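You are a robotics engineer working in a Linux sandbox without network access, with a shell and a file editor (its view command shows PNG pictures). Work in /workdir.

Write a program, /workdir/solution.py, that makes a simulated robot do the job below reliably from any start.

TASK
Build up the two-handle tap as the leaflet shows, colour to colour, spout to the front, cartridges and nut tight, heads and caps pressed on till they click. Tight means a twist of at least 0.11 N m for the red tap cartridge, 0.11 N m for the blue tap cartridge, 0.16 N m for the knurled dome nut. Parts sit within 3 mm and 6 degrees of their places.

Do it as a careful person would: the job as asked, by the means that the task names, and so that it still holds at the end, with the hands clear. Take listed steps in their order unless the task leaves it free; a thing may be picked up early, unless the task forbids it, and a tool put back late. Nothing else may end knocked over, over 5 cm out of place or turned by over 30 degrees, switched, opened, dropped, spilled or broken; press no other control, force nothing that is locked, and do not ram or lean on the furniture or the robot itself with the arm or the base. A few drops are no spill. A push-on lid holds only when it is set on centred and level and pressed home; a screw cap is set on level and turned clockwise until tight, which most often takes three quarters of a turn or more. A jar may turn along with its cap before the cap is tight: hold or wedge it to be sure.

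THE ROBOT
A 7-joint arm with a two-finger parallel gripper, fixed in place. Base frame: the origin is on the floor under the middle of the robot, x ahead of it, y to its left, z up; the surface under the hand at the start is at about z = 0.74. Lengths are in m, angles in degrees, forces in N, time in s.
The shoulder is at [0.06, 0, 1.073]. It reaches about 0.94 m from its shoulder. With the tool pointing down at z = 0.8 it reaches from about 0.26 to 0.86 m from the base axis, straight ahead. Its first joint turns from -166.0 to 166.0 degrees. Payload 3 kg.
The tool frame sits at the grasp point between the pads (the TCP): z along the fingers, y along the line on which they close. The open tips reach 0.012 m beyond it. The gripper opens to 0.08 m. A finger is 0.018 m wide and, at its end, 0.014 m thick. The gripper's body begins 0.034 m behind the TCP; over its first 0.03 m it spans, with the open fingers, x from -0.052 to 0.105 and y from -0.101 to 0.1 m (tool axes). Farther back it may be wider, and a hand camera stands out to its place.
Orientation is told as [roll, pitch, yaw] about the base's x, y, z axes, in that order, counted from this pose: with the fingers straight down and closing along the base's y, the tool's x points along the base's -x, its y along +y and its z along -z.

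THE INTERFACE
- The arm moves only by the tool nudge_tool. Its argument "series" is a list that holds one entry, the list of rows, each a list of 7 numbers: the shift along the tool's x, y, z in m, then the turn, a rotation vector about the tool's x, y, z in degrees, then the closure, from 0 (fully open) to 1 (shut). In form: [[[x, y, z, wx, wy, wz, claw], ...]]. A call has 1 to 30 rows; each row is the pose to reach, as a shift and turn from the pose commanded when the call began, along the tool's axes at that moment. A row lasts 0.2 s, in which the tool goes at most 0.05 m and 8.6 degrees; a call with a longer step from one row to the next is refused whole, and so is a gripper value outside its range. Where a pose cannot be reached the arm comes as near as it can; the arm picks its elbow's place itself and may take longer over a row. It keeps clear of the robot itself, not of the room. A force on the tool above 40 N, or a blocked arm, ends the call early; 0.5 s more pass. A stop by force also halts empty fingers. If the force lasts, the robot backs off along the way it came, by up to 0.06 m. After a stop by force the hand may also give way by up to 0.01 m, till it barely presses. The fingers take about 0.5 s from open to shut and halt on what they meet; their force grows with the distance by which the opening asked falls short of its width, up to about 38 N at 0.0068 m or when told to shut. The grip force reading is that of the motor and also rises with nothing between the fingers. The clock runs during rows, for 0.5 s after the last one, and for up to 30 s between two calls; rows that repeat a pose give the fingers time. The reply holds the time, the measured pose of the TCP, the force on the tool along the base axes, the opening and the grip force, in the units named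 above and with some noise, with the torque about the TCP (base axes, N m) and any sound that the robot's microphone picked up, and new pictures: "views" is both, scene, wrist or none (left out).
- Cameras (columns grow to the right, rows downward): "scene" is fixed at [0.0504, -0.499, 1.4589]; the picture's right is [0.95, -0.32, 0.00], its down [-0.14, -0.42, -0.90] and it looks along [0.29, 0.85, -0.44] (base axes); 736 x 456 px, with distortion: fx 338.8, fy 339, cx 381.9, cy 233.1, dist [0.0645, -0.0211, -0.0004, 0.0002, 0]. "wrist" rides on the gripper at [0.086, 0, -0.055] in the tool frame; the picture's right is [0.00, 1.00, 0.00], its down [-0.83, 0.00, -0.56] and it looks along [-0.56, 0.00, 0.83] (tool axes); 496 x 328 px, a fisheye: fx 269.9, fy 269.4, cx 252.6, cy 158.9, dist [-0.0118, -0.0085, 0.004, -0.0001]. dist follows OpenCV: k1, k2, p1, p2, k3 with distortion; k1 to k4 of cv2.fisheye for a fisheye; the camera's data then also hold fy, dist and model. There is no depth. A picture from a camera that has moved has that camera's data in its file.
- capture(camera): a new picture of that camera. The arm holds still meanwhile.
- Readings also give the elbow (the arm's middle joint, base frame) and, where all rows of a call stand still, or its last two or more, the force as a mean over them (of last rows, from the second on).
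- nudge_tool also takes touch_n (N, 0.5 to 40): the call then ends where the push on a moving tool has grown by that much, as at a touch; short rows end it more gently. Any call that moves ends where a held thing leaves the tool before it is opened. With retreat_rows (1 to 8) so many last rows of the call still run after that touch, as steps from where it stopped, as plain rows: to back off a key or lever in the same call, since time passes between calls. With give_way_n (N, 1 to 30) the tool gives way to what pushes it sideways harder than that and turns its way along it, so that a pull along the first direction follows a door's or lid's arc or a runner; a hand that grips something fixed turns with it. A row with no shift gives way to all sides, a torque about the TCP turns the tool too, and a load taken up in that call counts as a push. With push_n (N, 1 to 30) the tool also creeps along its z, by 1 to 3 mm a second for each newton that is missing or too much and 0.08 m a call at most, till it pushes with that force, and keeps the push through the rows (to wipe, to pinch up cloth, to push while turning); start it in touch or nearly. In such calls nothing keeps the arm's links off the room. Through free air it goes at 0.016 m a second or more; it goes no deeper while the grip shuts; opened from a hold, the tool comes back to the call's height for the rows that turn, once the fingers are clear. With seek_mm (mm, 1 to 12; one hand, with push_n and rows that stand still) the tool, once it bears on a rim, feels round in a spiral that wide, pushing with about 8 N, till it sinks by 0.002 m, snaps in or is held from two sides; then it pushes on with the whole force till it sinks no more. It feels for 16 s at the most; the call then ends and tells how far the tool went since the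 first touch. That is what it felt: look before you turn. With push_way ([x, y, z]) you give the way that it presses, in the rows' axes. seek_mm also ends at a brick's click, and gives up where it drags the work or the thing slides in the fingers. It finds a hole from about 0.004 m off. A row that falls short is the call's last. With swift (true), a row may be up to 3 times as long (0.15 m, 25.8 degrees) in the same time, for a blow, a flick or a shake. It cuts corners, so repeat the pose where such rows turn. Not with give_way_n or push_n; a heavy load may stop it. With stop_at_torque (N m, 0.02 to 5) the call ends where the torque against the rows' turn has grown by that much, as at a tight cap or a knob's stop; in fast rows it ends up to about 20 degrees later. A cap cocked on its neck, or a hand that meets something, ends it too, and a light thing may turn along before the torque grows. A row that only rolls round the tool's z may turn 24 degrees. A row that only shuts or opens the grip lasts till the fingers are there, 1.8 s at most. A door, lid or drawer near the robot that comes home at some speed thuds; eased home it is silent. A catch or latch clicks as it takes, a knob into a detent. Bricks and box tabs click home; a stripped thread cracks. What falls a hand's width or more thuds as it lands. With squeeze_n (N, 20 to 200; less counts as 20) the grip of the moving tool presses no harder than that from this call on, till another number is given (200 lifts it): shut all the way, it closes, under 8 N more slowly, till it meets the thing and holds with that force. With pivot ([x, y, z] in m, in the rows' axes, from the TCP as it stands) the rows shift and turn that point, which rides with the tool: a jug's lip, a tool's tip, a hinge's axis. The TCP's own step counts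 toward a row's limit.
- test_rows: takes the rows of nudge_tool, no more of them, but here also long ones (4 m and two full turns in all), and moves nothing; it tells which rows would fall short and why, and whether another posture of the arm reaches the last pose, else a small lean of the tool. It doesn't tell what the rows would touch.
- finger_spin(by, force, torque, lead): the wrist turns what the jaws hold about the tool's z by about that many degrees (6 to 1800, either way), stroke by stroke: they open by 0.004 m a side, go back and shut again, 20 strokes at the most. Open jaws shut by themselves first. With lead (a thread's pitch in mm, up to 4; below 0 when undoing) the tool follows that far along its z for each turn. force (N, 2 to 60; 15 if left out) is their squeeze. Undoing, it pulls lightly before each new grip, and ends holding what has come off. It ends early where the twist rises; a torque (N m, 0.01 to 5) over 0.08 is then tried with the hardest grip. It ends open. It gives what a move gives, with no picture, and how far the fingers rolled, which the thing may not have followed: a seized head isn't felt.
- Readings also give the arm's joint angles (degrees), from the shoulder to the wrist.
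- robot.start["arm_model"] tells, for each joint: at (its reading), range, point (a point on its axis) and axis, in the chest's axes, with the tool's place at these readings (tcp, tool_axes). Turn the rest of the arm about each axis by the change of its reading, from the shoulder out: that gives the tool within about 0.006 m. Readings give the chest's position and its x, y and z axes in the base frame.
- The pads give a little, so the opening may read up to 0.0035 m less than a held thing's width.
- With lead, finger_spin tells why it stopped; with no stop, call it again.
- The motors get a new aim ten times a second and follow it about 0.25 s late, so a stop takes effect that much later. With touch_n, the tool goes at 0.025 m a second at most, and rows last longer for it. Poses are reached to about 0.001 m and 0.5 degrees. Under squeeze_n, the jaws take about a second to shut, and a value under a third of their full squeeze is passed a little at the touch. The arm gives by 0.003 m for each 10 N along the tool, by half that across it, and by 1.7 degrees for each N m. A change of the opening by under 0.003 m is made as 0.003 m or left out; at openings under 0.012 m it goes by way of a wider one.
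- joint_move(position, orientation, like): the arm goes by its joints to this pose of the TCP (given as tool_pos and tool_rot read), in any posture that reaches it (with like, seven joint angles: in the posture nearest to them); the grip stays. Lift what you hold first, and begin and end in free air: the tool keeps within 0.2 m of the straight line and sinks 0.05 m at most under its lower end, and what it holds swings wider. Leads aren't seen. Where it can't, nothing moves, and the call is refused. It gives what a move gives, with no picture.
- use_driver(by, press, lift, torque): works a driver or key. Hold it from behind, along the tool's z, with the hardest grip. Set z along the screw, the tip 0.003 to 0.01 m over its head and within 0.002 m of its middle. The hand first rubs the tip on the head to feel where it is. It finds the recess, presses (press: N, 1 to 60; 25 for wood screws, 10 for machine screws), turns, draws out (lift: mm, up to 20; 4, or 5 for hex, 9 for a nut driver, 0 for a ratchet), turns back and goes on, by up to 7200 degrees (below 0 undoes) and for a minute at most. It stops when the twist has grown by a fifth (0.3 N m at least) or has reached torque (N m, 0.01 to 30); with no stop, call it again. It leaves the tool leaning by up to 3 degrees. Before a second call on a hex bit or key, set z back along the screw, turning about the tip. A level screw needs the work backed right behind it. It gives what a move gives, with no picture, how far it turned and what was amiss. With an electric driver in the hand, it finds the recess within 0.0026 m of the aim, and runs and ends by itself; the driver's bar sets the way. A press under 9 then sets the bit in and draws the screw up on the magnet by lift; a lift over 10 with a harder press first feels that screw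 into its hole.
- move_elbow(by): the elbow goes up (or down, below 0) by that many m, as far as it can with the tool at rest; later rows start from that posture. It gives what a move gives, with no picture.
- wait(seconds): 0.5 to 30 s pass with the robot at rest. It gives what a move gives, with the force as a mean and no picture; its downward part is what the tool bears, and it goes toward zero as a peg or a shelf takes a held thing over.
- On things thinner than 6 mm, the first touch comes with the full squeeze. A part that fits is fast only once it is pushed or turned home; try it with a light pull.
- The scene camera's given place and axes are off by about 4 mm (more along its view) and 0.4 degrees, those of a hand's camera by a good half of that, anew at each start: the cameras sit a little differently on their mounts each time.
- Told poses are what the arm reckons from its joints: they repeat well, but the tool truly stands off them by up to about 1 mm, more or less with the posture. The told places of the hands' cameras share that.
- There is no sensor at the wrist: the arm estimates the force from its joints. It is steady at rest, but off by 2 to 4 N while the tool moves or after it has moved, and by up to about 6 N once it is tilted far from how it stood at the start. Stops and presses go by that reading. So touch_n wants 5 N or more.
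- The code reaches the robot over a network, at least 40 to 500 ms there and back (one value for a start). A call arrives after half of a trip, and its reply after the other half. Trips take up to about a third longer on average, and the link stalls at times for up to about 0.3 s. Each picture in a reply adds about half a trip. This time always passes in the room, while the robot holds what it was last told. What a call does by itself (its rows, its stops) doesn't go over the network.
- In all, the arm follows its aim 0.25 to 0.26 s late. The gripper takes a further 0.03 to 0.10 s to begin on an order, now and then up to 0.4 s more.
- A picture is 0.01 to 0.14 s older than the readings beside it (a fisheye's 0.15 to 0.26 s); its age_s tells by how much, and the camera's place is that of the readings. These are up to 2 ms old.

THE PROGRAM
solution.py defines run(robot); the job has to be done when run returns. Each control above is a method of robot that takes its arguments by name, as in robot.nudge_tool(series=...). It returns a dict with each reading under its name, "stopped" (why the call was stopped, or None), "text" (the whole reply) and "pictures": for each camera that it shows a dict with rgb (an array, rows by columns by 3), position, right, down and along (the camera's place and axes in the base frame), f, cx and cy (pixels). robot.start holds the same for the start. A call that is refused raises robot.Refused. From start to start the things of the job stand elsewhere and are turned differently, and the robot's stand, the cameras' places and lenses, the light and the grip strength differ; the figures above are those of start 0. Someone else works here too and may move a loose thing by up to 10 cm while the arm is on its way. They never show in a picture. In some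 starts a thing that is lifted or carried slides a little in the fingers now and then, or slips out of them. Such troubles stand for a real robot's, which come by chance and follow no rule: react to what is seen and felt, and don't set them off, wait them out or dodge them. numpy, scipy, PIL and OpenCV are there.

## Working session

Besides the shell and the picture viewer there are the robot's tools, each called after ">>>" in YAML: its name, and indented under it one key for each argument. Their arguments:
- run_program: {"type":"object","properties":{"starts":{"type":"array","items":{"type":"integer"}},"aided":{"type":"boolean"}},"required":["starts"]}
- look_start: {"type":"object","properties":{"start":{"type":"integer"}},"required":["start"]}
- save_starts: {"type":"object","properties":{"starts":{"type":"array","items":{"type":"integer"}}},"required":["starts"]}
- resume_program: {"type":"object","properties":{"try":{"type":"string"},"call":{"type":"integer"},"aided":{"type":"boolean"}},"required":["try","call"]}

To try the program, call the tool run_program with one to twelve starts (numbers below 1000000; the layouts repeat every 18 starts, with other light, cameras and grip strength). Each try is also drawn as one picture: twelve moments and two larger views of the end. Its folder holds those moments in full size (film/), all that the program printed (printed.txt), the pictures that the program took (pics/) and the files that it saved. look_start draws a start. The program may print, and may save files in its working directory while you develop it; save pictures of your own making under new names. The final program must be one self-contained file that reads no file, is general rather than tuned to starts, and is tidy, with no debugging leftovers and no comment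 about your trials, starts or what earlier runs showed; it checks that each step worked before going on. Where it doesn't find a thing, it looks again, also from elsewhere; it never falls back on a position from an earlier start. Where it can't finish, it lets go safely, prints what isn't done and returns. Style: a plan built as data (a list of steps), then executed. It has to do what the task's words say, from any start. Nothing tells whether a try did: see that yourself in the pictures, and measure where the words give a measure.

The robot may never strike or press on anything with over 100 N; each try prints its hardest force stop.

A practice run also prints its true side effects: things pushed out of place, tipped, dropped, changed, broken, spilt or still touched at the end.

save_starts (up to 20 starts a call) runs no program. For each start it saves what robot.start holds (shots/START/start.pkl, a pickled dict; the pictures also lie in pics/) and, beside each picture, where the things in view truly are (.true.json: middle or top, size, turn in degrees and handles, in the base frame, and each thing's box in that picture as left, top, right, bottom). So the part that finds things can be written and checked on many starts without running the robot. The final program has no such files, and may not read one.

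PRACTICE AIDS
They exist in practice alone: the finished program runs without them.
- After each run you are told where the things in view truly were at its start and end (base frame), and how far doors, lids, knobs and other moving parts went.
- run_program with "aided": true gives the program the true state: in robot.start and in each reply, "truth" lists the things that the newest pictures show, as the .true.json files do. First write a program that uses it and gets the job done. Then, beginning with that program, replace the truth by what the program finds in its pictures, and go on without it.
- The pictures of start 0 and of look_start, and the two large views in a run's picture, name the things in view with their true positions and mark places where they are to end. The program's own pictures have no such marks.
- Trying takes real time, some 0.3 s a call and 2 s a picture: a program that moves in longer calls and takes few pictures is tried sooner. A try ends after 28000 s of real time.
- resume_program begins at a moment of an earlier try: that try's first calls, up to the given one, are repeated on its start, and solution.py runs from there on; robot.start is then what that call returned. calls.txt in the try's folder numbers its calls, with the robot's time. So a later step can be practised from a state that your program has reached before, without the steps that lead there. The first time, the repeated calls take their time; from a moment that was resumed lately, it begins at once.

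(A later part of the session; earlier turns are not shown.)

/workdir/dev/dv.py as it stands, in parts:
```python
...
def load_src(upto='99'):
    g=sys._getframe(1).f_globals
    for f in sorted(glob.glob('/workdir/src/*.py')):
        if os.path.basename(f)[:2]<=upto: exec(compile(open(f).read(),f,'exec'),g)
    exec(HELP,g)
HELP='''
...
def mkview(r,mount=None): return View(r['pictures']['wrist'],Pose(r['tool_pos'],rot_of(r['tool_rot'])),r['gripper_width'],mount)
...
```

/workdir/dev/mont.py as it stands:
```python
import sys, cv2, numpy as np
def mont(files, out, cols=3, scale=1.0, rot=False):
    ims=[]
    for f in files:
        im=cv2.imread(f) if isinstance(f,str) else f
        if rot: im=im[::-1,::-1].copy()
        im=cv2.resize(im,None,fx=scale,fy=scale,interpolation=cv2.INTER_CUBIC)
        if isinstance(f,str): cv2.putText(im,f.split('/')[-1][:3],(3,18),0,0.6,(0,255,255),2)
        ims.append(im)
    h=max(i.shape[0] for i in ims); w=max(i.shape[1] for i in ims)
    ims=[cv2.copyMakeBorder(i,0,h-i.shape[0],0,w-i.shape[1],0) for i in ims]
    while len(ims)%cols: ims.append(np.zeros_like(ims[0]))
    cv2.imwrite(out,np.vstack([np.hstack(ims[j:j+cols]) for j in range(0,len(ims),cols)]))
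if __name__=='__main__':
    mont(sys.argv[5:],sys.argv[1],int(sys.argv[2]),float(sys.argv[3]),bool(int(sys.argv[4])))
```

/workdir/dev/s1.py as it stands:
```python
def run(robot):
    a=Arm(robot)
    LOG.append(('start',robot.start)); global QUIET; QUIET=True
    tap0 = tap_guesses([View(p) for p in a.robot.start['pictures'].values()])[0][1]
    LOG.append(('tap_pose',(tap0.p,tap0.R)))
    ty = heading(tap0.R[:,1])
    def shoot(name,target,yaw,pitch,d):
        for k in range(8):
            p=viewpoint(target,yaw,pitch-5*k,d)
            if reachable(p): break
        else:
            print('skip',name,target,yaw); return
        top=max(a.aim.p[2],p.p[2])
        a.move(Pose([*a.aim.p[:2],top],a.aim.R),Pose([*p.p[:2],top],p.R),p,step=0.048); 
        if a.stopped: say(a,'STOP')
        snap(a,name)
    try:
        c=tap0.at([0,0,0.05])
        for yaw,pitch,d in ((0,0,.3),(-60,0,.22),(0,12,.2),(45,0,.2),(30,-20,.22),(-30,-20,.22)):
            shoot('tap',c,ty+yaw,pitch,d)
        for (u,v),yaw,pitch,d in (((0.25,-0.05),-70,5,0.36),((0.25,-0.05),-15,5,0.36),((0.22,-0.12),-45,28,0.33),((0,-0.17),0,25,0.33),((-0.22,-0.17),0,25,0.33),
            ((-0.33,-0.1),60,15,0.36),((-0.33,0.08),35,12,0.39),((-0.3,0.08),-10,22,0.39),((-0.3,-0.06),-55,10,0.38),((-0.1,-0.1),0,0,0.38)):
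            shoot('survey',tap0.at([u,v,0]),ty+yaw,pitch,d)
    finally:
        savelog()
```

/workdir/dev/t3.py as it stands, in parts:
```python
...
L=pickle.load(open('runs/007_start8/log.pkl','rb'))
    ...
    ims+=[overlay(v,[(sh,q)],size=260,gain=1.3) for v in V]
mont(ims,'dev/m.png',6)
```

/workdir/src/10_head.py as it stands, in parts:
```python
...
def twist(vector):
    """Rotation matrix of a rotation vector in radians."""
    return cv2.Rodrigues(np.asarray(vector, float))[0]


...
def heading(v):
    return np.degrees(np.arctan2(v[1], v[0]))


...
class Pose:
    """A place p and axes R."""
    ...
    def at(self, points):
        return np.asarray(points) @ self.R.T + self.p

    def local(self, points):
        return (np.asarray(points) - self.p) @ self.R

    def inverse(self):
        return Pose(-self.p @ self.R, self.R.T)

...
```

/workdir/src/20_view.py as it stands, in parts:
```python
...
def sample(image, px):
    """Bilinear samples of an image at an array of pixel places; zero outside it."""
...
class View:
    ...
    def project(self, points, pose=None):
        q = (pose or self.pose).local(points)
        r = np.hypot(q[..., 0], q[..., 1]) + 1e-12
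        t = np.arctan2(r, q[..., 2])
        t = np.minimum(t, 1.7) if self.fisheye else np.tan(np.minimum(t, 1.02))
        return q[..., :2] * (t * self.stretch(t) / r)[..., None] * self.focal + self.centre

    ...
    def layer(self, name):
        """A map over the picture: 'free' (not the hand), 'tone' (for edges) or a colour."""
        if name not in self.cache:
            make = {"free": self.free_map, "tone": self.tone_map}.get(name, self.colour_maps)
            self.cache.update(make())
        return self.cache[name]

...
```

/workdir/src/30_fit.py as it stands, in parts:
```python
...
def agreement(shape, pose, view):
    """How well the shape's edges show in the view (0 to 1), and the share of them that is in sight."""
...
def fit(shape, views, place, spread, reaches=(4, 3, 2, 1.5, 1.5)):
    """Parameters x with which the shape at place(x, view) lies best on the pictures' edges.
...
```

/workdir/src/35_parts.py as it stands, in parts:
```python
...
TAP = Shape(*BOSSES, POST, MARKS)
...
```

>>> run_program:
  starts: [1,2,3,4,5,6,7,8]
  aided: true

```text
start 1: the program ran to its end; ended at 70 s after 48 calls; force stops 0; side effects: none; picture: runs/015_start1/film.png
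truly, at the start (base frame, m): base ring middle [0.228, 0.499, 0.744], turned 1.0 degrees; valve shroud middle [0.222, 0.399, 0.756], turned 61.0 degrees; base ring middle [0.05, 0.739, 0.744], turned -108.0 degrees; valve shroud middle [0.09, 0.546, 0.756], turned 175.0 degrees; glide ring middle [0.584, 0.437, 0.742], turned -93.0 degrees; glide ring middle [0.375, 0.543, 0.742], turned -93.0 degrees; swivel spout middle [0.685, 0.555, 0.794], turned -18.0 degrees; red tap cartridge middle [0.192, 0.617, 0.77], turned -4.0 degrees; red tap head middle [0.457, 0.419, 0.754], turned -40.0 degrees; red index cap middle [0.294, 0.546, 0.747], turned -22.0 degrees; blue tap cartridge middle [0.132, 0.621, 0.77], turned -4.0 degrees; blue tap head middle [0.313, 0.437, 0.754], turned -8.0 degrees; blue index cap middle [0.491, 0.541, 0.747], turned -2.0 degrees; knurled dome nut middle [0.594, 0.512, 0.752], turned 97.0 degrees; vent tube middle [-0.007, 0.592, 0.784], turned 0.0 degrees; vent tube middle [-0.073, 0.592, 0.784], turned 0.0 degrees
truly, at the end (base frame, m): base ring middle [0.228, 0.499, 0.744], turned 1.0 degrees; valve shroud middle [0.222, 0.399, 0.756], turned 61.0 degrees; base ring middle [0.05, 0.739, 0.744], turned -108.0 degrees; valve shroud middle [0.09, 0.546, 0.756], turned 175.0 degrees; glide ring middle [0.584, 0.437, 0.742], turned -93.0 degrees; glide ring middle [0.375, 0.543, 0.742], turned -93.0 degrees; swivel spout middle [0.685, 0.555, 0.794], turned -18.0 degrees; red tap cartridge middle [0.192, 0.617, 0.77], turned -4.0 degrees; red tap head middle [0.457, 0.419, 0.754], turned -40.0 degrees; red index cap middle [0.294, 0.546, 0.747], turned -22.0 degrees; blue tap cartridge middle [0.132, 0.621, 0.77], turned -4.0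 degrees; blue tap head middle [0.313, 0.437, 0.754], turned -8.0 degrees; blue index cap middle [0.491, 0.541, 0.747], turned -2.0 degrees; knurled dome nut middle [0.594, 0.512, 0.752], turned 97.0 degrees; valve block middle [0.162, 0.619, 0.748], turned -4.0 degrees; green teat cover middle [0.0, 0.42, 0.762], turned 0.0 degrees

start 2: the program ran to its end; ended at 81 s after 48 calls; force stops 0; side effects: none; picture: runs/015_start2/film.png
truly, at the start (base frame, m): base ring middle [0.024, 0.403, 0.744], turned -63.0 degrees; valve shroud middle [0.062, 0.485, 0.756], turned -15.0 degrees; base ring middle [0.068, 0.587, 0.744], turned -74.0 degrees; valve shroud middle [-0.013, 0.553, 0.756], turned 121.0 degrees; glide ring middle [0.415, 0.448, 0.742], turned -93.0 degrees; glide ring middle [0.242, 0.501, 0.742], turned 89.0 degrees; swivel spout middle [0.599, 0.603, 0.775], turned 25.0 degrees; red tap cartridge middle [0.144, 0.633, 0.75], turned 62.0 degrees; red tap head middle [0.272, 0.43, 0.754], turned -24.0 degrees; red index cap middle [0.158, 0.53, 0.747], turned 22.0 degrees; blue tap cartridge middle [-0.011, 0.665, 0.77], turned 5.0 degrees; blue tap head middle [0.132, 0.404, 0.754], turned 34.0 degrees; blue index cap middle [0.298, 0.49, 0.747], turned 16.0 degrees; knurled dome nut middle [0.473, 0.514, 0.752], turned -17.0 degrees; tap leaflet middle [0.313, 0.785, 0.873], turned 0.0 degrees; valve block middle [0.019, 0.667, 0.748], turned 5.0 degrees
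truly, at the end (base frame, m): base ring middle [0.024, 0.403, 0.744], turned -63.0 degrees; valve shroud middle [0.062, 0.485, 0.756], turned -15.0 degrees; base ring middle [0.068, 0.587, 0.744], turned -74.0 degrees; valve shroud middle [-0.013, 0.553, 0.756], turned 121.0 degrees; glide ring middle [0.415, 0.448, 0.742], turned -93.0 degrees; glide ring middle [0.242, 0.501, 0.742], turned 89.0 degrees; swivel spout middle [0.599, 0.603, 0.775], turned 25.0 degrees; red tap cartridge middle [0.144, 0.633, 0.75], turned 62.0 degrees; red tap head middle [0.272, 0.43, 0.754], turned -24.0 degrees; red index cap middle [0.158, 0.53, 0.747], turned 22.0 degrees; blue tap cartridge middle [-0.011, 0.665, 0.77], turned 5.0 degrees; blue tap head middle [0.132, 0.404, 0.754], turned 34.0 degrees; blue index cap middle [0.298, 0.49, 0.747], turned 16.0 degrees; knurled dome nut middle [0.473, 0.514, 0.752], turned -17.0 degrees; green teat cover middle [-0.1, 0.42, 0.762], turned 0.0 degrees; yellow teat cover middle [-0.1, 0.5, 0.762], turned 0.0 degrees

start 3: the program ran to its end; ended at 76 s after 48 calls; force stops 0; side effects: none; picture: runs/015_start3/film.png
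truly, at the start (base frame, m): base ring middle [0.379, 0.54, 0.744], turned 1.0 degrees; valve shroud middle [0.185, 0.508, 0.756], turned -49.0 degrees; base ring middle [0.213, 0.597, 0.744], turned -166.0 degrees; valve shroud middle [0.283, 0.516, 0.756], turned 123.0 degrees; glide ring middle [0.532, 0.372, 0.742], turned 162.0 degrees; glide ring middle [0.58, 0.283, 0.742], turned -115.0 degrees; swivel spout middle [0.783, 0.308, 0.794], turned -46.0 degrees; red tap cartridge middle [0.39, 0.641, 0.77], turned -47.0 degrees; red tap head middle [0.357, 0.341, 0.754], turned -34.0 degrees; red index cap middle [0.41, 0.451, 0.747], turned -97.0 degrees; blue tap cartridge middle [0.349, 0.685, 0.77], turned -47.0 degrees; blue tap head middle [0.309, 0.434, 0.754], turned -49.0 degrees; blue index cap middle [0.384, 0.41, 0.747], turned 53.0 degrees; knurled dome nut middle [0.684, 0.324, 0.752], turned -25.0 degrees
truly, at the end (base frame, m): base ring middle [0.379, 0.54, 0.744], turned 1.0 degrees; valve shroud middle [0.185, 0.508, 0.756], turned -49.0 degrees; base ring middle [0.213, 0.597, 0.744], turned -166.0 degrees; valve shroud middle [0.283, 0.516, 0.756], turned 123.0 degrees; glide ring middle [0.532, 0.372, 0.742], turned 162.0 degrees; glide ring middle [0.58, 0.283, 0.742], turned -115.0 degrees; swivel spout middle [0.783, 0.308, 0.794], turned -46.0 degrees; red tap cartridge middle [0.39, 0.641, 0.77], turned -47.0 degrees; red tap head middle [0.357, 0.341, 0.754], turned -34.0 degrees; red index cap middle [0.41, 0.451, 0.747], turned -97.0 degrees; blue tap cartridge middle [0.349, 0.685, 0.77], turned -47.0 degrees; blue tap head middle [0.309, 0.434, 0.754], turned -49.0 degrees; blue index cap middle [0.384, 0.41, 0.747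], turned 53.0 degrees; knurled dome nut middle [0.684, 0.324, 0.752], turned -25.0 degrees; valve block middle [0.37, 0.663, 0.748], turned -47.0 degrees; green teat cover middle [0.12, 0.615, 0.762], turned -45.0 degrees

start 4: the program ran to its end; ended at 75 s after 48 calls; force stops 0; side effects: none; picture: runs/015_start4/film.png
truly, at the start (base frame, m): base ring middle [0.471, 0.382, 0.744], turned 100.0 degrees; valve shroud middle [0.109, 0.676, 0.756], turned -65.0 degrees; base ring middle [0.091, 0.417, 0.744], turned 155.0 degrees; valve shroud middle [0.103, 0.32, 0.756], turned -157.0 degrees; glide ring middle [0.224, 0.351, 0.742], turned -137.0 degrees; glide ring middle [0.566, 0.292, 0.742], turned -83.0 degrees; swivel spout middle [0.65, 0.424, 0.794], turned -2.0 degrees; red tap cartridge middle [0.148, 0.517, 0.77], turned -9.0 degrees; red tap head middle [0.384, 0.352, 0.754], turned 30.0 degrees; red index cap middle [0.231, 0.444, 0.747], turned 16.0 degrees; blue tap cartridge middle [0.089, 0.527, 0.77], turned -9.0 degrees; blue tap head middle [0.295, 0.322, 0.754], turned 5.0 degrees; blue index cap middle [0.356, 0.442, 0.747], turned 18.0 degrees; knurled dome nut middle [0.564, 0.414, 0.752], turned -127.0 degrees; valve block middle [0.118, 0.522, 0.748], turned -9.0 degrees; vent tube middle [-0.007, 0.492, 0.784], turned 0.0 degrees
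truly, at the end (base frame, m): base ring middle [0.471, 0.382, 0.744], turned 100.0 degrees; valve shroud middle [0.109, 0.676, 0.756], turned -65.0 degrees; base ring middle [0.091, 0.417, 0.744], turned 155.0 degrees; valve shroud middle [0.103, 0.32, 0.756], turned -157.0 degrees; glide ring middle [0.224, 0.351, 0.742], turned -137.0 degrees; glide ring middle [0.566, 0.292, 0.742], turned -83.0 degrees; swivel spout middle [0.65, 0.424, 0.794], turned -2.0 degrees; red tap cartridge middle [0.148, 0.517, 0.77], turned -9.0 degrees; red tap head middle [0.384, 0.352, 0.754], turned 30.0 degrees; red index cap middle [0.231, 0.444, 0.747], turned 16.0 degrees; blue tap cartridge middle [0.089, 0.527, 0.77], turned -9.0 degrees; blue tap head middle [0.295, 0.322, 0.754], turned 5.0 degrees; blue index cap middle [0.356, 0.442, 0.747], turned 18.0 degrees; knurled dome nut middle [0.564, 0.414, 0.752], turned -127.0 degrees; green teat cover middle [0.0, 0.32, 0.762], turned 0.0 degrees; valve block middle [0.118, 0.522, 0.748], turned -9.0 degrees

start 5: the program ran to its end; ended at 78 s after 48 calls; force stops 0; side effects: none; picture: runs/015_start5/film.png
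truly, at the start (base frame, m): base ring middle [0.323, 0.216, 0.744], turned 33.0 degrees; valve shroud middle [0.321, 0.379, 0.756], turned 77.0 degrees; base ring middle [0.505, 0.202, 0.744], turned 140.0 degrees; valve shroud middle [0.242, 0.298, 0.756], turned -73.0 degrees; glide ring middle [0.513, 0.046, 0.742], turned -17.0 degrees; glide ring middle [0.557, -0.007, 0.742], turned 96.0 degrees; swivel spout middle [0.679, -0.058, 0.794], turned -29.0 degrees; red tap cartridge middle [0.49, 0.351, 0.75], turned 38.0 degrees; red tap head middle [0.437, 0.067, 0.754], turned -49.0 degrees; red index cap middle [0.413, 0.277, 0.747], turned 60.0 degrees; blue tap cartridge middle [0.403, 0.431, 0.77], turned -45.0 degrees; blue tap head middle [0.406, 0.129, 0.754], turned -53.0 degrees; blue index cap middle [0.395, 0.202, 0.747], turned -88.0 degrees; knurled dome nut middle [0.619, 0.075, 0.752], turned -45.0 degrees
truly, at the end (base frame, m): base ring middle [0.323, 0.216, 0.744], turned 33.0 degrees; valve shroud middle [0.321, 0.379, 0.756], turned 77.0 degrees; base ring middle [0.505, 0.202, 0.744], turned 140.0 degrees; valve shroud middle [0.242, 0.298, 0.756], turned -73.0 degrees; glide ring middle [0.513, 0.046, 0.742], turned -17.0 degrees; glide ring middle [0.557, -0.007, 0.742], turned 96.0 degrees; swivel spout middle [0.679, -0.058, 0.794], turned -29.0 degrees; red tap cartridge middle [0.49, 0.351, 0.75], turned 38.0 degrees; red tap head middle [0.437, 0.067, 0.754], turned -49.0 degrees; red index cap middle [0.413, 0.277, 0.747], turned 60.0 degrees; blue tap cartridge middle [0.403, 0.431, 0.77], turned -45.0 degrees; blue tap head middle [0.406, 0.129, 0.754], turned -53.0 degrees; blue index cap middle [0.395, 0.202, 0.747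], turned -88.0 degrees; knurled dome nut middle [0.619, 0.075, 0.752], turned -45.0 degrees; valve block middle [0.424, 0.41, 0.748], turned -45.0 degrees; green teat cover middle [0.156, 0.368, 0.762], turned -45.0 degrees

start 6: the program ran to its end; ended at 66 s after 48 calls; force stops 0; side effects: none; picture: runs/015_start6/film.png
truly, at the start (base frame, m): base ring middle [0.156, 0.469, 0.744], turned 160.0 degrees; valve shroud middle [0.099, 0.387, 0.756], turned 111.0 degrees; base ring middle [0.083, 0.703, 0.744], turned 19.0 degrees; valve shroud middle [0.025, 0.386, 0.756], turned -62.0 degrees; glide ring middle [0.608, 0.362, 0.742], turned 96.0 degrees; glide ring middle [0.487, 0.465, 0.742], turned -142.0 degrees; swivel spout middle [0.596, 0.521, 0.794], turned -8.0 degrees; red tap cartridge middle [0.182, 0.589, 0.75], turned -120.0 degrees; red tap head middle [0.338, 0.371, 0.754], turned 163.0 degrees; red index cap middle [0.256, 0.418, 0.747], turned -29.0 degrees; blue tap cartridge middle [0.064, 0.568, 0.77], turned -9.0 degrees; blue tap head middle [0.195, 0.383, 0.754], turned -20.0 degrees; blue index cap middle [0.224, 0.483, 0.747], turned 5.0 degrees; knurled dome nut middle [0.419, 0.458, 0.752], turned -151.0 degrees; vent tube middle [-0.057, 0.542, 0.784], turned 0.0 degrees; vent tube middle [-0.123, 0.542, 0.784], turned 0.0 degrees
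truly, at the end (base frame, m): base ring middle [0.156, 0.469, 0.744], turned 160.0 degrees; valve shroud middle [0.099, 0.387, 0.756], turned 111.0 degrees; base ring middle [0.083, 0.703, 0.744], turned 19.0 degrees; valve shroud middle [0.025, 0.386, 0.756], turned -62.0 degrees; glide ring middle [0.608, 0.362, 0.742], turned 96.0 degrees; glide ring middle [0.487, 0.465, 0.742], turned -142.0 degrees; swivel spout middle [0.596, 0.521, 0.794], turned -8.0 degrees; red tap cartridge middle [0.182, 0.589, 0.75], turned -120.0 degrees; red tap head middle [0.338, 0.371, 0.754], turned 163.0 degrees; red index cap middle [0.256, 0.418, 0.747], turned -29.0 degrees; blue tap cartridge middle [0.064, 0.568, 0.77], turned -9.0 degrees; blue tap head middle [0.195, 0.383, 0.754], turned -20.0 degrees; blue index cap middle [0.224, 0.483, 0.747], turned 5.0 degrees; knurled dome nut middle [0.419, 0.458, 0.752], turned -151.0 degrees; valve block middle [0.094, 0.563, 0.748], turned -9.0 degrees; green teat cover middle [-0.05, 0.37, 0.762], turned 0.0 degrees

start 7: the program ran to its end; ended at 66 s after 48 calls; force stops 0; side effects: none; picture: runs/015_start7/film.png
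truly, at the start (base frame, m): base ring middle [0.205, 0.423, 0.744], turned -86.0 degrees; valve shroud middle [0.19, 0.547, 0.756], turned -91.0 degrees; base ring middle [0.119, 0.481, 0.744], turned 158.0 degrees; valve shroud middle [0.251, 0.521, 0.756], turned -84.0 degrees; glide ring middle [0.457, 0.413, 0.742], turned 23.0 degrees; glide ring middle [0.564, 0.643, 0.742], turned -22.0 degrees; swivel spout middle [0.693, 0.562, 0.762], turned 43.0 degrees; red tap cartridge middle [0.177, 0.637, 0.77], turned 11.0 degrees; red tap head middle [0.372, 0.436, 0.754], turned -4.0 degrees; red index cap middle [0.309, 0.529, 0.747], turned 4.0 degrees; blue tap cartridge middle [0.118, 0.626, 0.77], turned 11.0 degrees; blue tap head middle [0.295, 0.425, 0.754], turned 4.0 degrees; blue index cap middle [0.358, 0.502, 0.747], turned 11.0 degrees; knurled dome nut middle [0.448, 0.499, 0.752], turned -148.0 degrees; vent tube middle [-0.007, 0.592, 0.784], turned 0.0 degrees; yellow teat cover middle [0.0, 0.5, 0.762], turned 0.0 degrees
truly, at the end (base frame, m): base ring middle [0.205, 0.423, 0.744], turned -86.0 degrees; valve shroud middle [0.19, 0.547, 0.756], turned -91.0 degrees; base ring middle [0.119, 0.481, 0.744], turned 158.0 degrees; valve shroud middle [0.251, 0.521, 0.756], turned -84.0 degrees; glide ring middle [0.457, 0.413, 0.742], turned 23.0 degrees; glide ring middle [0.564, 0.643, 0.742], turned -22.0 degrees; swivel spout middle [0.693, 0.562, 0.762], turned 43.0 degrees; red tap cartridge middle [0.177, 0.637, 0.77], turned 11.0 degrees; red tap head middle [0.372, 0.436, 0.754], turned -4.0 degrees; red index cap middle [0.309, 0.529, 0.747], turned 4.0 degrees; blue tap cartridge middle [0.118, 0.626, 0.77], turned 11.0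 degrees; blue tap head middle [0.295, 0.425, 0.754], turned 4.0 degrees; blue index cap middle [0.358, 0.502, 0.747], turned 11.0 degrees; knurled dome nut middle [0.448, 0.499, 0.752], turned -148.0 degrees; valve block middle [0.148, 0.632, 0.748], turned 11.0 degrees; green teat cover middle [0.0, 0.42, 0.762], turned 0.0 degrees

start 8: the program ran to its end; ended at 67 s after 48 calls; force stops 0; side effects: none; picture: runs/015_start8/film.png
truly, at the start (base frame, m): base ring middle [0.079, 0.733, 0.744], turned -56.0 degrees; valve shroud middle [0.164, 0.55, 0.756], turned 46.0 degrees; base ring middle [0.027, 0.535, 0.744], turned -117.0 degrees; valve shroud middle [0.021, 0.446, 0.756], turned -106.0 degrees; glide ring middle [0.137, 0.466, 0.742], turned -24.0 degrees; glide ring middle [0.343, 0.552, 0.742], turned -6.0 degrees; swivel spout middle [0.632, 0.515, 0.767], turned 1.0 degrees; red tap cartridge middle [0.104, 0.64, 0.77], turned 0.0 degrees; red tap head middle [0.304, 0.445, 0.754], turned 0.0 degrees; red index cap middle [0.265, 0.534, 0.747], turned -33.0 degrees; blue tap cartridge middle [0.044, 0.64, 0.77], turned 0.0 degrees; blue tap head middle [0.232, 0.405, 0.754], turned -1.0 degrees; blue index cap middle [0.35, 0.502, 0.747], turned -5.0 degrees; knurled dome nut middle [0.419, 0.48, 0.752], turned -16.0 degrees; valve block middle [0.074, 0.64, 0.748], turned 0.0 degrees; green teat cover middle [-0.05, 0.42, 0.762], turned 0.0 degrees
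truly, at the end (base frame, m): base ring middle [0.079, 0.733, 0.744], turned -56.0 degrees; valve shroud middle [0.164, 0.55, 0.756], turned 46.0 degrees; base ring middle [0.027, 0.535, 0.744], turned -117.0 degrees; valve shroud middle [0.021, 0.446, 0.756], turned -106.0 degrees; glide ring middle [0.137, 0.466, 0.742], turned -24.0 degrees; glide ring middle [0.343, 0.552, 0.742], turned -6.0 degrees; swivel spout middle [0.632, 0.515, 0.767], turned 1.0 degrees; red tap cartridge middle [0.104, 0.64, 0.77], turned 0.0 degrees; red tap head middle [0.304, 0.445, 0.754], turned 0.0 degrees; red index cap middle [0.265, 0.534, 0.747], turned -33.0 degrees; blue tap cartridge middle [0.044, 0.64, 0.77], turned 0.0 degrees; blue tap head middle [0.232, 0.405, 0.754], turned -1.0 degrees; blue index cap middle [0.35, 0.502, 0.747], turned -5.0 degrees; knurled dome nut middle [0.419, 0.48, 0.752], turned -16.0 degrees; green teat cover middle [-0.05, 0.42, 0.762], turned 0.0 degrees; valve block middle [0.074, 0.64, 0.748], turned 0.0 degrees
```

>>> run_program:
  starts: [9,10,12,13,14,15,16,17]
  aided: true

```text
start 9: the program ran to its end; ended at 81 s after 48 calls; force stops 0; side effects: none; picture: runs/016_start9/film.png
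truly, at the start (base frame, m): base ring middle [0.115, 0.661, 0.744], turned 121.0 degrees; valve shroud middle [0.104, 0.4, 0.756], turned -104.0 degrees; base ring middle [0.075, 0.508, 0.744], turned -149.0 degrees; valve shroud middle [0.192, 0.478, 0.756], turned -11.0 degrees; glide ring middle [0.414, 0.439, 0.742], turned 171.0 degrees; glide ring middle [0.516, 0.404, 0.742], turned 10.0 degrees; swivel spout middle [0.666, 0.502, 0.794], turned -10.0 degrees; red tap cartridge middle [0.215, 0.571, 0.77], turned 2.0 degrees; red tap head middle [0.356, 0.363, 0.754], turned 15.0 degrees; red index cap middle [0.298, 0.468, 0.747], turned 130.0 degrees; blue tap cartridge middle [0.155, 0.569, 0.77], turned 2.0 degrees; blue tap head middle [0.279, 0.392, 0.754], turned 11.0 degrees; blue index cap middle [0.352, 0.458, 0.747], turned -14.0 degrees; knurled dome nut middle [0.48, 0.464, 0.752], turned -96.0 degrees
truly, at the end (base frame, m): base ring middle [0.115, 0.661, 0.744], turned 121.0 degrees; valve shroud middle [0.104, 0.4, 0.756], turned -104.0 degrees; base ring middle [0.075, 0.508, 0.744], turned -149.0 degrees; valve shroud middle [0.192, 0.478, 0.756], turned -11.0 degrees; glide ring middle [0.414, 0.439, 0.742], turned 171.0 degrees; glide ring middle [0.516, 0.404, 0.742], turned 10.0 degrees; swivel spout middle [0.666, 0.502, 0.794], turned -10.0 degrees; red tap cartridge middle [0.215, 0.571, 0.77], turned 2.0 degrees; red tap head middle [0.356, 0.363, 0.754], turned 15.0 degrees; red index cap middle [0.298, 0.468, 0.747], turned 130.0 degrees; blue tap cartridge middle [0.155, 0.569, 0.77], turned 2.0 degrees; blue tap head middle [0.279, 0.392, 0.754], turned 11.0 degrees; blue index cap middle [0.352, 0.458, 0.747], turned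 -14.0 degrees; knurled dome nut middle [0.48, 0.464, 0.752], turned -96.0 degrees; valve block middle [0.185, 0.57, 0.748], turned 2.0 degrees; green teat cover middle [0.0, 0.37, 0.762], turned 0.0 degrees

start 10: the program ran to its end; ended at 79 s after 48 calls; force stops 0; side effects: none; picture: runs/016_start10/film.png
truly, at the start (base frame, m): base ring middle [0.123, 0.55, 0.744], turned 34.0 degrees; valve shroud middle [0.038, 0.791, 0.756], turned -91.0 degrees; base ring middle [0.094, 0.448, 0.744], turned 73.0 degrees; valve shroud middle [0.027, 0.569, 0.756], turned 152.0 degrees; glide ring middle [0.181, 0.462, 0.742], turned -15.0 degrees; glide ring middle [0.52, 0.511, 0.742], turned -90.0 degrees; swivel spout middle [0.635, 0.662, 0.794], turned 10.0 degrees; red tap cartridge middle [0.18, 0.631, 0.75], turned -90.0 degrees; red tap head middle [0.316, 0.421, 0.754], turned 11.0 degrees; red index cap middle [0.186, 0.548, 0.747], turned 174.0 degrees; blue tap cartridge middle [0.042, 0.646, 0.77], turned -5.0 degrees; blue tap head middle [0.243, 0.445, 0.754], turned -1.0 degrees; blue index cap middle [0.301, 0.527, 0.747], turned 13.0 degrees; knurled dome nut middle [0.41, 0.518, 0.752], turned 61.0 degrees; vent tube middle [-0.057, 0.592, 0.784], turned 0.0 degrees; vent tube middle [-0.057, 0.658, 0.784], turned 0.0 degrees
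truly, at the end (base frame, m): base ring middle [0.123, 0.55, 0.744], turned 34.0 degrees; valve shroud middle [0.038, 0.791, 0.756], turned -91.0 degrees; base ring middle [0.094, 0.448, 0.744], turned 73.0 degrees; valve shroud middle [0.027, 0.569, 0.756], turned 152.0 degrees; glide ring middle [0.181, 0.462, 0.742], turned -15.0 degrees; glide ring middle [0.52, 0.511, 0.742], turned -90.0 degrees; swivel spout middle [0.635, 0.662, 0.794], turned 10.0 degrees; red tap cartridge middle [0.18, 0.631, 0.75], turned -90.0 degrees; red tap head middle [0.316, 0.421, 0.754], turned 11.0 degrees; red index cap middle [0.186, 0.548, 0.747], turned 174.0 degrees; blue tap cartridge middle [0.042, 0.646, 0.77], turned -5.0 degrees; blue tap head middle [0.243, 0.445, 0.754], turned -1.0 degrees; blue index cap middle [0.301, 0.527, 0.747], turned 13.0 degrees; knurled dome nut middle [0.41, 0.518, 0.752], turned 61.0 degrees; green teat cover middle [-0.05, 0.42, 0.762], turned 0.0 degrees; yellow teat cover middle [-0.05, 0.5, 0.762], turned 0.0 degrees

start 12: the program ran to its end; ended at 71 s after 48 calls; force stops 0; side effects: none; picture: runs/016_start12/film.png
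truly, at the start (base frame, m): base ring middle [0.219, 0.299, 0.744], turned 134.0 degrees; valve shroud middle [0.446, 0.531, 0.756], turned -173.0 degrees; base ring middle [0.362, 0.457, 0.744], turned -6.0 degrees; valve shroud middle [0.288, 0.256, 0.756], turned 178.0 degrees; glide ring middle [0.526, 0.051, 0.742], turned 136.0 degrees; glide ring middle [0.566, 0.001, 0.742], turned 44.0 degrees; swivel spout middle [0.725, -0.02, 0.768], turned 43.0 degrees; red tap cartridge middle [0.445, 0.388, 0.75], turned -126.0 degrees; red tap head middle [0.42, 0.11, 0.754], turned -153.0 degrees; red index cap middle [0.451, 0.246, 0.747], turned -70.0 degrees; blue tap cartridge middle [0.387, 0.346, 0.77], turned -74.0 degrees; blue tap head middle [0.351, 0.151, 0.754], turned 5.0 degrees; blue index cap middle [0.498, 0.195, 0.747], turned -49.0 degrees; knurled dome nut middle [0.55, 0.134, 0.752], turned 6.0 degrees
truly, at the end (base frame, m): base ring middle [0.219, 0.299, 0.744], turned 134.0 degrees; valve shroud middle [0.446, 0.531, 0.756], turned -173.0 degrees; base ring middle [0.362, 0.457, 0.744], turned -6.0 degrees; valve shroud middle [0.288, 0.256, 0.756], turned 178.0 degrees; glide ring middle [0.526, 0.051, 0.742], turned 136.0 degrees; glide ring middle [0.566, 0.001, 0.742], turned 44.0 degrees; swivel spout middle [0.725, -0.02, 0.768], turned 43.0 degrees; red tap cartridge middle [0.445, 0.388, 0.75], turned -126.0 degrees; red tap head middle [0.42, 0.11, 0.754], turned -153.0 degrees; red index cap middle [0.451, 0.246, 0.747], turned -70.0 degrees; blue tap cartridge middle [0.387, 0.346, 0.77], turned -74.0 degrees; blue tap head middle [0.351, 0.151, 0.754], turned 5.0 degrees; blue index cap middle [0.498, 0.195, 0.747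], turned -49.0 degrees; knurled dome nut middle [0.55, 0.134, 0.752], turned 6.0 degrees; valve block middle [0.395, 0.318, 0.748], turned -74.0 degrees; green teat cover middle [0.156, 0.368, 0.762], turned -45.0 degrees

start 13: the program ran to its end; ended at 68 s after 48 calls; force stops 0; side effects: none; picture: runs/016_start13/film.png
truly, at the start (base frame, m): base ring middle [0.056, 0.489, 0.744], turned 86.0 degrees; valve shroud middle [0.126, 0.397, 0.756], turned -134.0 degrees; base ring middle [0.146, 0.499, 0.744], turned -15.0 degrees; valve shroud middle [0.094, 0.722, 0.756], turned -68.0 degrees; glide ring middle [0.493, 0.358, 0.742], turned 100.0 degrees; glide ring middle [0.416, 0.439, 0.742], turned 136.0 degrees; swivel spout middle [0.575, 0.478, 0.77], turned 25.0 degrees; red tap cartridge middle [0.175, 0.58, 0.75], turned 81.0 degrees; red tap head middle [0.337, 0.401, 0.754], turned -179.0 degrees; red index cap middle [0.265, 0.49, 0.747], turned 22.0 degrees; blue tap cartridge middle [0.08, 0.59, 0.77], turned 0.0 degrees; blue tap head middle [0.231, 0.405, 0.754], turned 36.0 degrees; blue index cap middle [0.356, 0.479, 0.747], turned 9.0 degrees; knurled dome nut middle [0.496, 0.48, 0.752], turned -5.0 degrees; vent tube middle [-0.057, 0.542, 0.784], turned 0.0 degrees; yellow teat cover middle [-0.05, 0.45, 0.762], turned 0.0 degrees
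truly, at the end (base frame, m): base ring middle [0.056, 0.489, 0.744], turned 86.0 degrees; valve shroud middle [0.126, 0.397, 0.756], turned -134.0 degrees; base ring middle [0.146, 0.499, 0.744], turned -15.0 degrees; valve shroud middle [0.094, 0.722, 0.756], turned -68.0 degrees; glide ring middle [0.493, 0.358, 0.742], turned 100.0 degrees; glide ring middle [0.416, 0.439, 0.742], turned 136.0 degrees; swivel spout middle [0.575, 0.478, 0.77], turned 25.0 degrees; red tap cartridge middle [0.175, 0.58, 0.75], turned 81.0 degrees; red tap head middle [0.337, 0.401, 0.754], turned -179.0 degrees; red index cap middle [0.265, 0.49, 0.747], turned 22.0 degrees; blue tap cartridge middle [0.08, 0.59, 0.77], turned 0.0 degrees; blue tap head middle [0.231, 0.405, 0.754], turned 36.0 degrees; blue index cap middle [0.356, 0.479, 0.747], turned 9.0 degrees; knurled dome nut middle [0.496, 0.48, 0.752], turned -5.0 degrees; valve block middle [0.11, 0.59, 0.748], turned 0.0 degrees; green teat cover middle [-0.05, 0.37, 0.762], turned 0.0 degrees

start 14: the program ran to its end; ended at 68 s after 48 calls; force stops 0; side effects: none; picture: runs/016_start14/film.png
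truly, at the start (base frame, m): base ring middle [0.435, 0.408, 0.744], turned -45.0 degrees; valve shroud middle [0.415, 0.322, 0.756], turned -60.0 degrees; base ring middle [0.53, 0.602, 0.744], turned 28.0 degrees; valve shroud middle [0.278, 0.385, 0.756], turned -172.0 degrees; glide ring middle [0.903, 0.111, 0.742], turned 131.0 degrees; glide ring middle [0.678, 0.116, 0.742], turned -61.0 degrees; swivel spout middle [0.694, 0.096, 0.755], turned -126.0 degrees; red tap cartridge middle [0.535, 0.438, 0.75], turned -134.0 degrees; red tap head middle [0.522, 0.159, 0.754], turned 19.0 degrees; red index cap middle [0.516, 0.288, 0.747], turned -57.0 degrees; blue tap cartridge middle [0.445, 0.532, 0.77], turned -36.0 degrees; blue tap head middle [0.461, 0.243, 0.754], turned -35.0 degrees; blue index cap middle [0.59, 0.244, 0.747], turned 33.0 degrees; knurled dome nut middle [0.628, 0.146, 0.752], turned -86.0 degrees; green teat cover middle [0.226, 0.438, 0.762], turned -45.0 degrees; vent tube middle [0.343, 0.565, 0.784], turned -45.0 degrees
truly, at the end (base frame, m): base ring middle [0.435, 0.408, 0.744], turned -45.0 degrees; valve shroud middle [0.415, 0.322, 0.756], turned -60.0 degrees; base ring middle [0.53, 0.602, 0.744], turned 28.0 degrees; valve shroud middle [0.278, 0.385, 0.756], turned -172.0 degrees; glide ring middle [0.903, 0.111, 0.742], turned 131.0 degrees; glide ring middle [0.678, 0.116, 0.742], turned -61.0 degrees; swivel spout middle [0.694, 0.096, 0.755], turned -126.0 degrees; red tap cartridge middle [0.535, 0.438, 0.75], turned -134.0 degrees; red tap head middle [0.522, 0.159, 0.754], turned 19.0 degrees; red index cap middle [0.516, 0.288, 0.747], turned -57.0 degrees; blue tap cartridge middle [0.445, 0.532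, 0.77], turned -36.0 degrees; blue tap head middle [0.461, 0.243, 0.754], turned -35.0 degrees; blue index cap middle [0.59, 0.244, 0.747], turned 33.0 degrees; knurled dome nut middle [0.628, 0.146, 0.752], turned -86.0 degrees; green teat cover middle [0.226, 0.438, 0.762], turned -45.0 degrees; valve block middle [0.47, 0.515, 0.748], turned -36.0 degrees

start 15: the program ran to its end; ended at 66 s after 48 calls; force stops 0; side effects: none; picture: runs/016_start15/film.png
truly, at the start (base frame, m): base ring middle [0.63, 0.582, 0.744], turned 49.0 degrees; valve shroud middle [0.364, 0.394, 0.756], turned 162.0 degrees; base ring middle [0.484, 0.352, 0.744], turned -57.0 degrees; valve shroud middle [0.56, 0.613, 0.756], turned 10.0 degrees; glide ring middle [0.405, 0.305, 0.742], turned 179.0 degrees; glide ring middle [0.749, 0.119, 0.742], turned 52.0 degrees; swivel spout middle [0.818, 0.013, 0.771], turned -165.0 degrees; red tap cartridge middle [0.594, 0.419, 0.75], turned 175.0 degrees; red tap head middle [0.688, 0.174, 0.754], turned 96.0 degrees; red index cap middle [0.532, 0.259, 0.747], turned -43.0 degrees; blue tap cartridge middle [0.542, 0.503, 0.77], turned -45.0 degrees; blue tap head middle [0.571, 0.141, 0.754], turned -80.0 degrees; blue index cap middle [0.582, 0.267, 0.747], turned -32.0 degrees; knurled dome nut middle [0.643, 0.112, 0.752], turned 6.0 degrees; blue teat cover middle [0.241, 0.495, 0.762], turned -45.0 degrees; green bottle collar middle [0.164, 0.571, 0.752], turned -45.0 degrees
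truly, at the end (base frame, m): base ring middle [0.63, 0.582, 0.744], turned 49.0 degrees; valve shroud middle [0.364, 0.394, 0.756], turned 162.0 degrees; base ring middle [0.484, 0.352, 0.744], turned -57.0 degrees; valve shroud middle [0.56, 0.613, 0.756], turned 10.0 degrees; glide ring middle [0.405, 0.305, 0.742], turned 179.0 degrees; glide ring middle [0.749, 0.119, 0.742], turned 52.0 degrees; swivel spout middle [0.818, 0.013, 0.771], turned -165.0 degrees; red tap cartridge middle [0.594, 0.419, 0.75], turned 175.0 degrees; red tap head middle [0.688, 0.174, 0.754], turned 96.0 degrees; red index cap middle [0.532, 0.259, 0.747], turned -43.0 degrees; blue tap cartridge middle [0.542, 0.503, 0.77], turned -45.0 degrees; blue tap head middle [0.571, 0.141, 0.754], turned -80.0 degrees; blue index cap middle [0.582, 0.267, 0.747], turned -32.0 degrees; knurled dome nut middle [0.643, 0.112, 0.752], turned 6.0 degrees; valve block middle [0.563, 0.481, 0.748], turned -45.0 degrees; green teat cover middle [0.297, 0.438, 0.762], turned -45.0 degrees

start 16: the program ran to its end; ended at 74 s after 45 calls; force stops 0; side effects: none; picture: runs/016_start16/film.png
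truly, at the start (base frame, m): base ring middle [0.333, -0.067, 0.744], turned -106.0 degrees; valve shroud middle [0.382, -0.283, 0.756], turned 92.0 degrees; base ring middle [0.667, 0.046, 0.744], turned -94.0 degrees; valve shroud middle [0.381, 0.05, 0.756], turned -94.0 degrees; glide ring middle [0.446, -0.615, 0.742], turned -98.0 degrees; glide ring middle [0.302, -0.378, 0.742], turned 52.0 degrees; swivel spout middle [0.48, -0.5, 0.767], turned -180.0 degrees; red tap cartridge middle [0.496, -0.055, 0.77], turned -114.0 degrees; red tap head middle [0.304, -0.254, 0.754], turned -99.0 degrees; red index cap middle [0.379, -0.171, 0.747], turned -174.0 degrees; blue tap cartridge middle [0.52, 0.0, 0.77], turned -114.0 degrees; blue tap head middle [0.305, -0.183, 0.754], turned -121.0 degrees; blue index cap middle [0.444, -0.171, 0.747], turned -79.0 degrees; knurled dome nut middle [0.376, -0.385, 0.752], turned 141.0 degrees
truly, at the end (base frame, m): base ring middle [0.333, -0.067, 0.744], turned -106.0 degrees; valve shroud middle [0.382, -0.283, 0.756], turned 92.0 degrees; base ring middle [0.667, 0.046, 0.744], turned -94.0 degrees; valve shroud middle [0.381, 0.05, 0.756], turned -94.0 degrees; glide ring middle [0.446, -0.615, 0.742], turned -98.0 degrees; glide ring middle [0.302, -0.378, 0.742], turned 52.0 degrees; swivel spout middle [0.48, -0.5, 0.767], turned -180.0 degrees; red tap cartridge middle [0.496, -0.055, 0.77], turned -114.0 degrees; red tap head middle [0.304, -0.254, 0.754], turned -99.0 degrees; red index cap middle [0.379, -0.171, 0.747], turned -174.0 degrees; blue tap cartridge middle [0.52, 0.0, 0.77], turned -114.0 degrees; blue tap head middle [0.305, -0.183, 0.754], turned -121.0 degrees; blue index cap middle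 [0.444, -0.171, 0.747], turned -79.0 degrees; knurled dome nut middle [0.376, -0.385, 0.752], turned 141.0 degrees; vent tube middle [0.492, 0.157, 0.784], turned -90.0 degrees; vent tube middle [0.492, 0.223, 0.784], turned -90.0 degrees
skip survey [ 0.42467798 -0.15344069  0.74      ] 0.27042204842144446

start 17: the program ran to its end; ended at 67 s after 48 calls; force stops 0; side effects: none; picture: runs/016_start17/film.png
truly, at the start (base frame, m): base ring middle [0.124, 0.488, 0.744], turned -61.0 degrees; valve shroud middle [0.025, 0.512, 0.756], turned 74.0 degrees; base ring middle [0.05, 0.797, 0.744], turned -115.0 degrees; valve shroud middle [0.146, 0.567, 0.756], turned 127.0 degrees; glide ring middle [0.457, 0.569, 0.742], turned 84.0 degrees; glide ring middle [0.469, 0.491, 0.742], turned 145.0 degrees; swivel spout middle [0.597, 0.611, 0.775], turned -65.0 degrees; red tap cartridge middle [0.186, 0.678, 0.75], turned 85.0 degrees; red tap head middle [0.327, 0.481, 0.754], turned 13.0 degrees; red index cap middle [0.235, 0.525, 0.747], turned -19.0 degrees; blue tap cartridge middle [0.08, 0.69, 0.77], turned 0.0 degrees; blue tap head middle [0.229, 0.462, 0.754], turned 62.0 degrees; blue index cap middle [0.276, 0.585, 0.747], turned -3.0 degrees; knurled dome nut middle [0.362, 0.57, 0.752], turned 54.0 degrees
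truly, at the end (base frame, m): base ring middle [0.124, 0.488, 0.744], turned -61.0 degrees; valve shroud middle [0.025, 0.512, 0.756], turned 74.0 degrees; base ring middle [0.05, 0.797, 0.744], turned -115.0 degrees; valve shroud middle [0.146, 0.567, 0.756], turned 127.0 degrees; glide ring middle [0.457, 0.569, 0.742], turned 84.0 degrees; glide ring middle [0.469, 0.491, 0.742], turned 145.0 degrees; swivel spout middle [0.597, 0.611, 0.775], turned -65.0 degrees; red tap cartridge middle [0.186, 0.678, 0.75], turned 85.0 degrees; red tap head middle [0.327, 0.481, 0.754], turned 13.0 degrees; red index cap middle [0.235, 0.525, 0.747], turned -19.0 degrees; blue tap cartridge middle [0.08, 0.69, 0.77], turned 0.0 degrees; blue tap head middle [0.229, 0.462, 0.754], turned 62.0 degrees; blue index cap middle [0.276, 0.585, 0.747], turned -3.0 degrees; knurled dome nut middle [0.362, 0.57, 0.752], turned 54.0 degrees; valve block middle [0.11, 0.69, 0.748], turned 0.0 degrees; green teat cover middle [-0.05, 0.47, 0.762], turned 0.0 degrees
```

```bash
cd /workdir; cat > dev/mkdata.py <<'EOF'
from dv import *
load_src('40')
os.makedirs('data',exist_ok=True)
for st in range(18):
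    f=sorted(glob.glob(f'runs/01[456]_start{st}/log.pkl'))[-1]; L=pickle.load(open(f,'rb'))
    tap0=Pose(*L[1][1]); V=[mkview(r) for n,r in L if n=='tap']
    mount_of=lambda x: Pose(x[4:7],twist(x[7:10]))
    tap_of=lambda x: Pose(tap0.p+x[:3],twist([0,0,x[3]])@tap0.R)
    place=lambda x,v: v.pose@(v.told@mount_of(x)).inverse()@tap_of(x)
    x=fit(TAP,V,place,[.005,.005,.002,.02,.003,.003,.004,.005,.005,.005],(10,7,5,3,2,1.5,1.5,1.5)); tap=tap_of(x); mount=mount_of(x)
    V=[mkview(r,mount) for n,r in L if n=='tap']
    truth={}
    for n,r in L:
        if n!='tap_pose':
            for t in r.get('truth',[]): truth[(t['name'],tuple(np.round(t['centre'],2)))]=t
    T=[]
    for t in truth.values():
        if not any(t['name']==o['name'] and np.linalg.norm(np.subtract(t['centre'],o['centre']))<0.005 for o in T): T.append(t)
    lf=[t for t in T if t['name']=='tap leaflet']
    print(st,tap.p.round(4),round(heading(tap.R[:,0]),2),(x[4:7]*1e3).round(1),np.round([agreement(TAP,tap,v)[0] for v in V],2), [(tap.local(t['centre']).round(3).tolist(),round(t['yaw']-heading(tap.R[:,0])),t['size']) for t in lf])
    pickle.dump(dict(tap=(tap.p,tap.R),mount=(mount.p,mount.R),replies=[r for n,r in L if n in('tap','survey')],truth=T,start=L[0][1]),open(f'data/{st}.pkl','wb'))
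EOF
python dev/mkdata.py
cat >> dev/dv.py <<'EOF'
HELP+='''
def getdata(st):
    d=pickle.load(open(f'/workdir/data/{st}.pkl','rb')); m=Pose(*d['mount'])
    return Pose(*d['tap']),[mkview(r,m) for r in d['replies']],d['truth']
def ortho(tap,V,z=0.01,step=0.002,u=(-0.55,0.52),v=(-0.32,0.3)):
    U,W=np.meshgrid(np.arange(*u,step),np.arange(v[1],v[0],-step)); P=tap.at(np.stack([U,W,z+0*U],-1))
    acc=0;ws=0
    for view in V:
        px=view.project(P); d=view.pose.p-P; w=(d[...,2]/np.linalg.norm(d,axis=-1))**24*(sample(view.layer('free'),px)>0.99)+1e-12
        acc=acc+w[...,None]*sample(view.rgb.astype(np.float32),px); ws=ws+w
    return np.clip(acc/ws[...,None]*1.2,0,255).astype(np.uint8)[...,::-1].copy()
'''
EOF
cat > dev/t4.py <<'EOF'
from dv import *
load_src('40')
ims=[]
for st in range(18):
    tap,V,T=getdata(st); im=ortho(tap,V[6:]+V[:1]); cv2.putText(im,str(st),(5,22),0,0.8,(0,255,255),2); ims.append(im)
mont(ims,'dev/m.png',3)
EOF
python dev/t4.py
```

```text
0 [0.6184 0.1945 0.7402] -45.17 [ 3.   1.8 -4.1] [0.67 0.69 0.68 0.7  0.72 0.72] [([-0.022, 0.165, 0.133], -1, [0.42, 0.193, 0.265])]
1 [0.3999 0.6251 0.7394] -0.14 [ 1.1 -1.1 -2.9] [0.68 0.7  0.71 0.7  0.73 0.74] [([-0.0, 0.159, 0.134], -1, [0.42, 0.193, 0.265])]
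2 [0.2998 0.6253 0.7394] -0.03 [ 0.6  0.8 -1.3] [0.68 0.69 0.68 0.7  0.71 0.72] [([0.013, 0.16, 0.134], 0, [0.42, 0.193, 0.265])]
3 [0.5479 0.4767 0.7392] -45.0 [ 1.1  0.  -3.7] [0.63 0.65 0.64 0.66 0.69 0.67] [([-0.014, 0.164, 0.134], 1, [0.42, 0.193, 0.265])]
4 [0.3999 0.5244 0.7397] -0.02 [ 0.6 -0.2  4.8] [0.66 0.68 0.67 0.68 0.72 0.72] [([0.034, 0.161, 0.133], -2, [0.42, 0.193, 0.265])]
5 [0.5827 0.2298 0.7387] -44.93 [-0.4 -0.4  1. ] [0.66 0.67 0.67 0.68 0.69 0.71] [([-0.003, 0.166, 0.134], -2, [0.42, 0.193, 0.265])]
6 [0.3498 0.575  0.7386] 0.08 [-0.8 -0.9 -2.5] [0.67 0.69 0.69 0.69 0.73 0.72] [([0.029, 0.171, 0.134], 0, [0.42, 0.193, 0.265])]
7 [0.4001 0.6256 0.7396] -0.15 [ 0.3  1.3 -4.3] [0.68 0.71 0.69 0.71 0.73 0.72] [([0.024, 0.162, 0.133], 0, [0.42, 0.193, 0.265])]
8 [0.3505 0.6253 0.7402] 0.03 [0.8 0.5 5.4] [0.66 0.69 0.67 0.68 0.71 0.71] [([0.035, 0.163, 0.133], 2, [0.42, 0.193, 0.265])]
9 [0.401  0.5738 0.7398] -0.32 [-0.9 -0.2 -4.9] [0.61 0.64 0.63 0.64 0.66 0.65] [([-0.009, 0.163, 0.133], -1, [0.42, 0.193, 0.265])]
10 [0.3487 0.6252 0.7387] 0.07 [ 0.8 -1.2 -3. ] [0.66 0.68 0.66 0.69 0.7  0.7 ] [([0.001, 0.164, 0.134], 0, [0.42, 0.193, 0.265])]
11 [0.3492 0.7251 0.7395] 0.04 [ 2.4  1.  -3.7] [0.64 0.67 0.65 0.68 0.68 0.68] [([0.016, 0.169, 0.134], 1, [0.42, 0.193, 0.265])]
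12 [0.5831 0.2292 0.74  ] -44.9 [ 1.1  2.4 -0.6] [0.66 0.68 0.68 0.7  0.71 0.71] [([0.014, 0.166, 0.133], 0, [0.42, 0.193, 0.265])]
13 [0.3498 0.5749 0.7393] -0.01 [ 0.7  1.  -2.2] [0.65 0.67 0.66 0.67 0.69 0.7 ] [([0.0, 0.164, 0.134], 0, [0.42, 0.193, 0.265])]
14 [0.6542 0.3007 0.7327] -45.34 [ 0.3 -6.1  7.1] [0.66 0.6  0.41 0.57 0.7  0.69] [([-0.001, 0.163, 0.14], 0, [0.42, 0.193, 0.265])]
15 [0.7245 0.3007 0.7384] -44.83 [-0.9 -1.8 -0.8] [0.63 0.66 0.65 0.67 0.7  0.68] [([0.015, 0.17, 0.135], 0, [0.42, 0.193, 0.265])]
16 [ 0.5248 -0.2502  0.7398] -90.02 [ 0.6  0.1 -1. ] [0.65 0.66 0.66 0.67 0.69 0.69] [([0.004, 0.173, 0.133], -1, [0.42, 0.193, 0.265])]
17 [0.3535 0.6915 0.7389] -6.11 [ 7.6  0.2 -8.8] [0.32 0.37 0.26 0.29 0.26 0.5 ] [([-0.043, 0.145, 0.134], 5, [0.42, 0.193, 0.265])]
```

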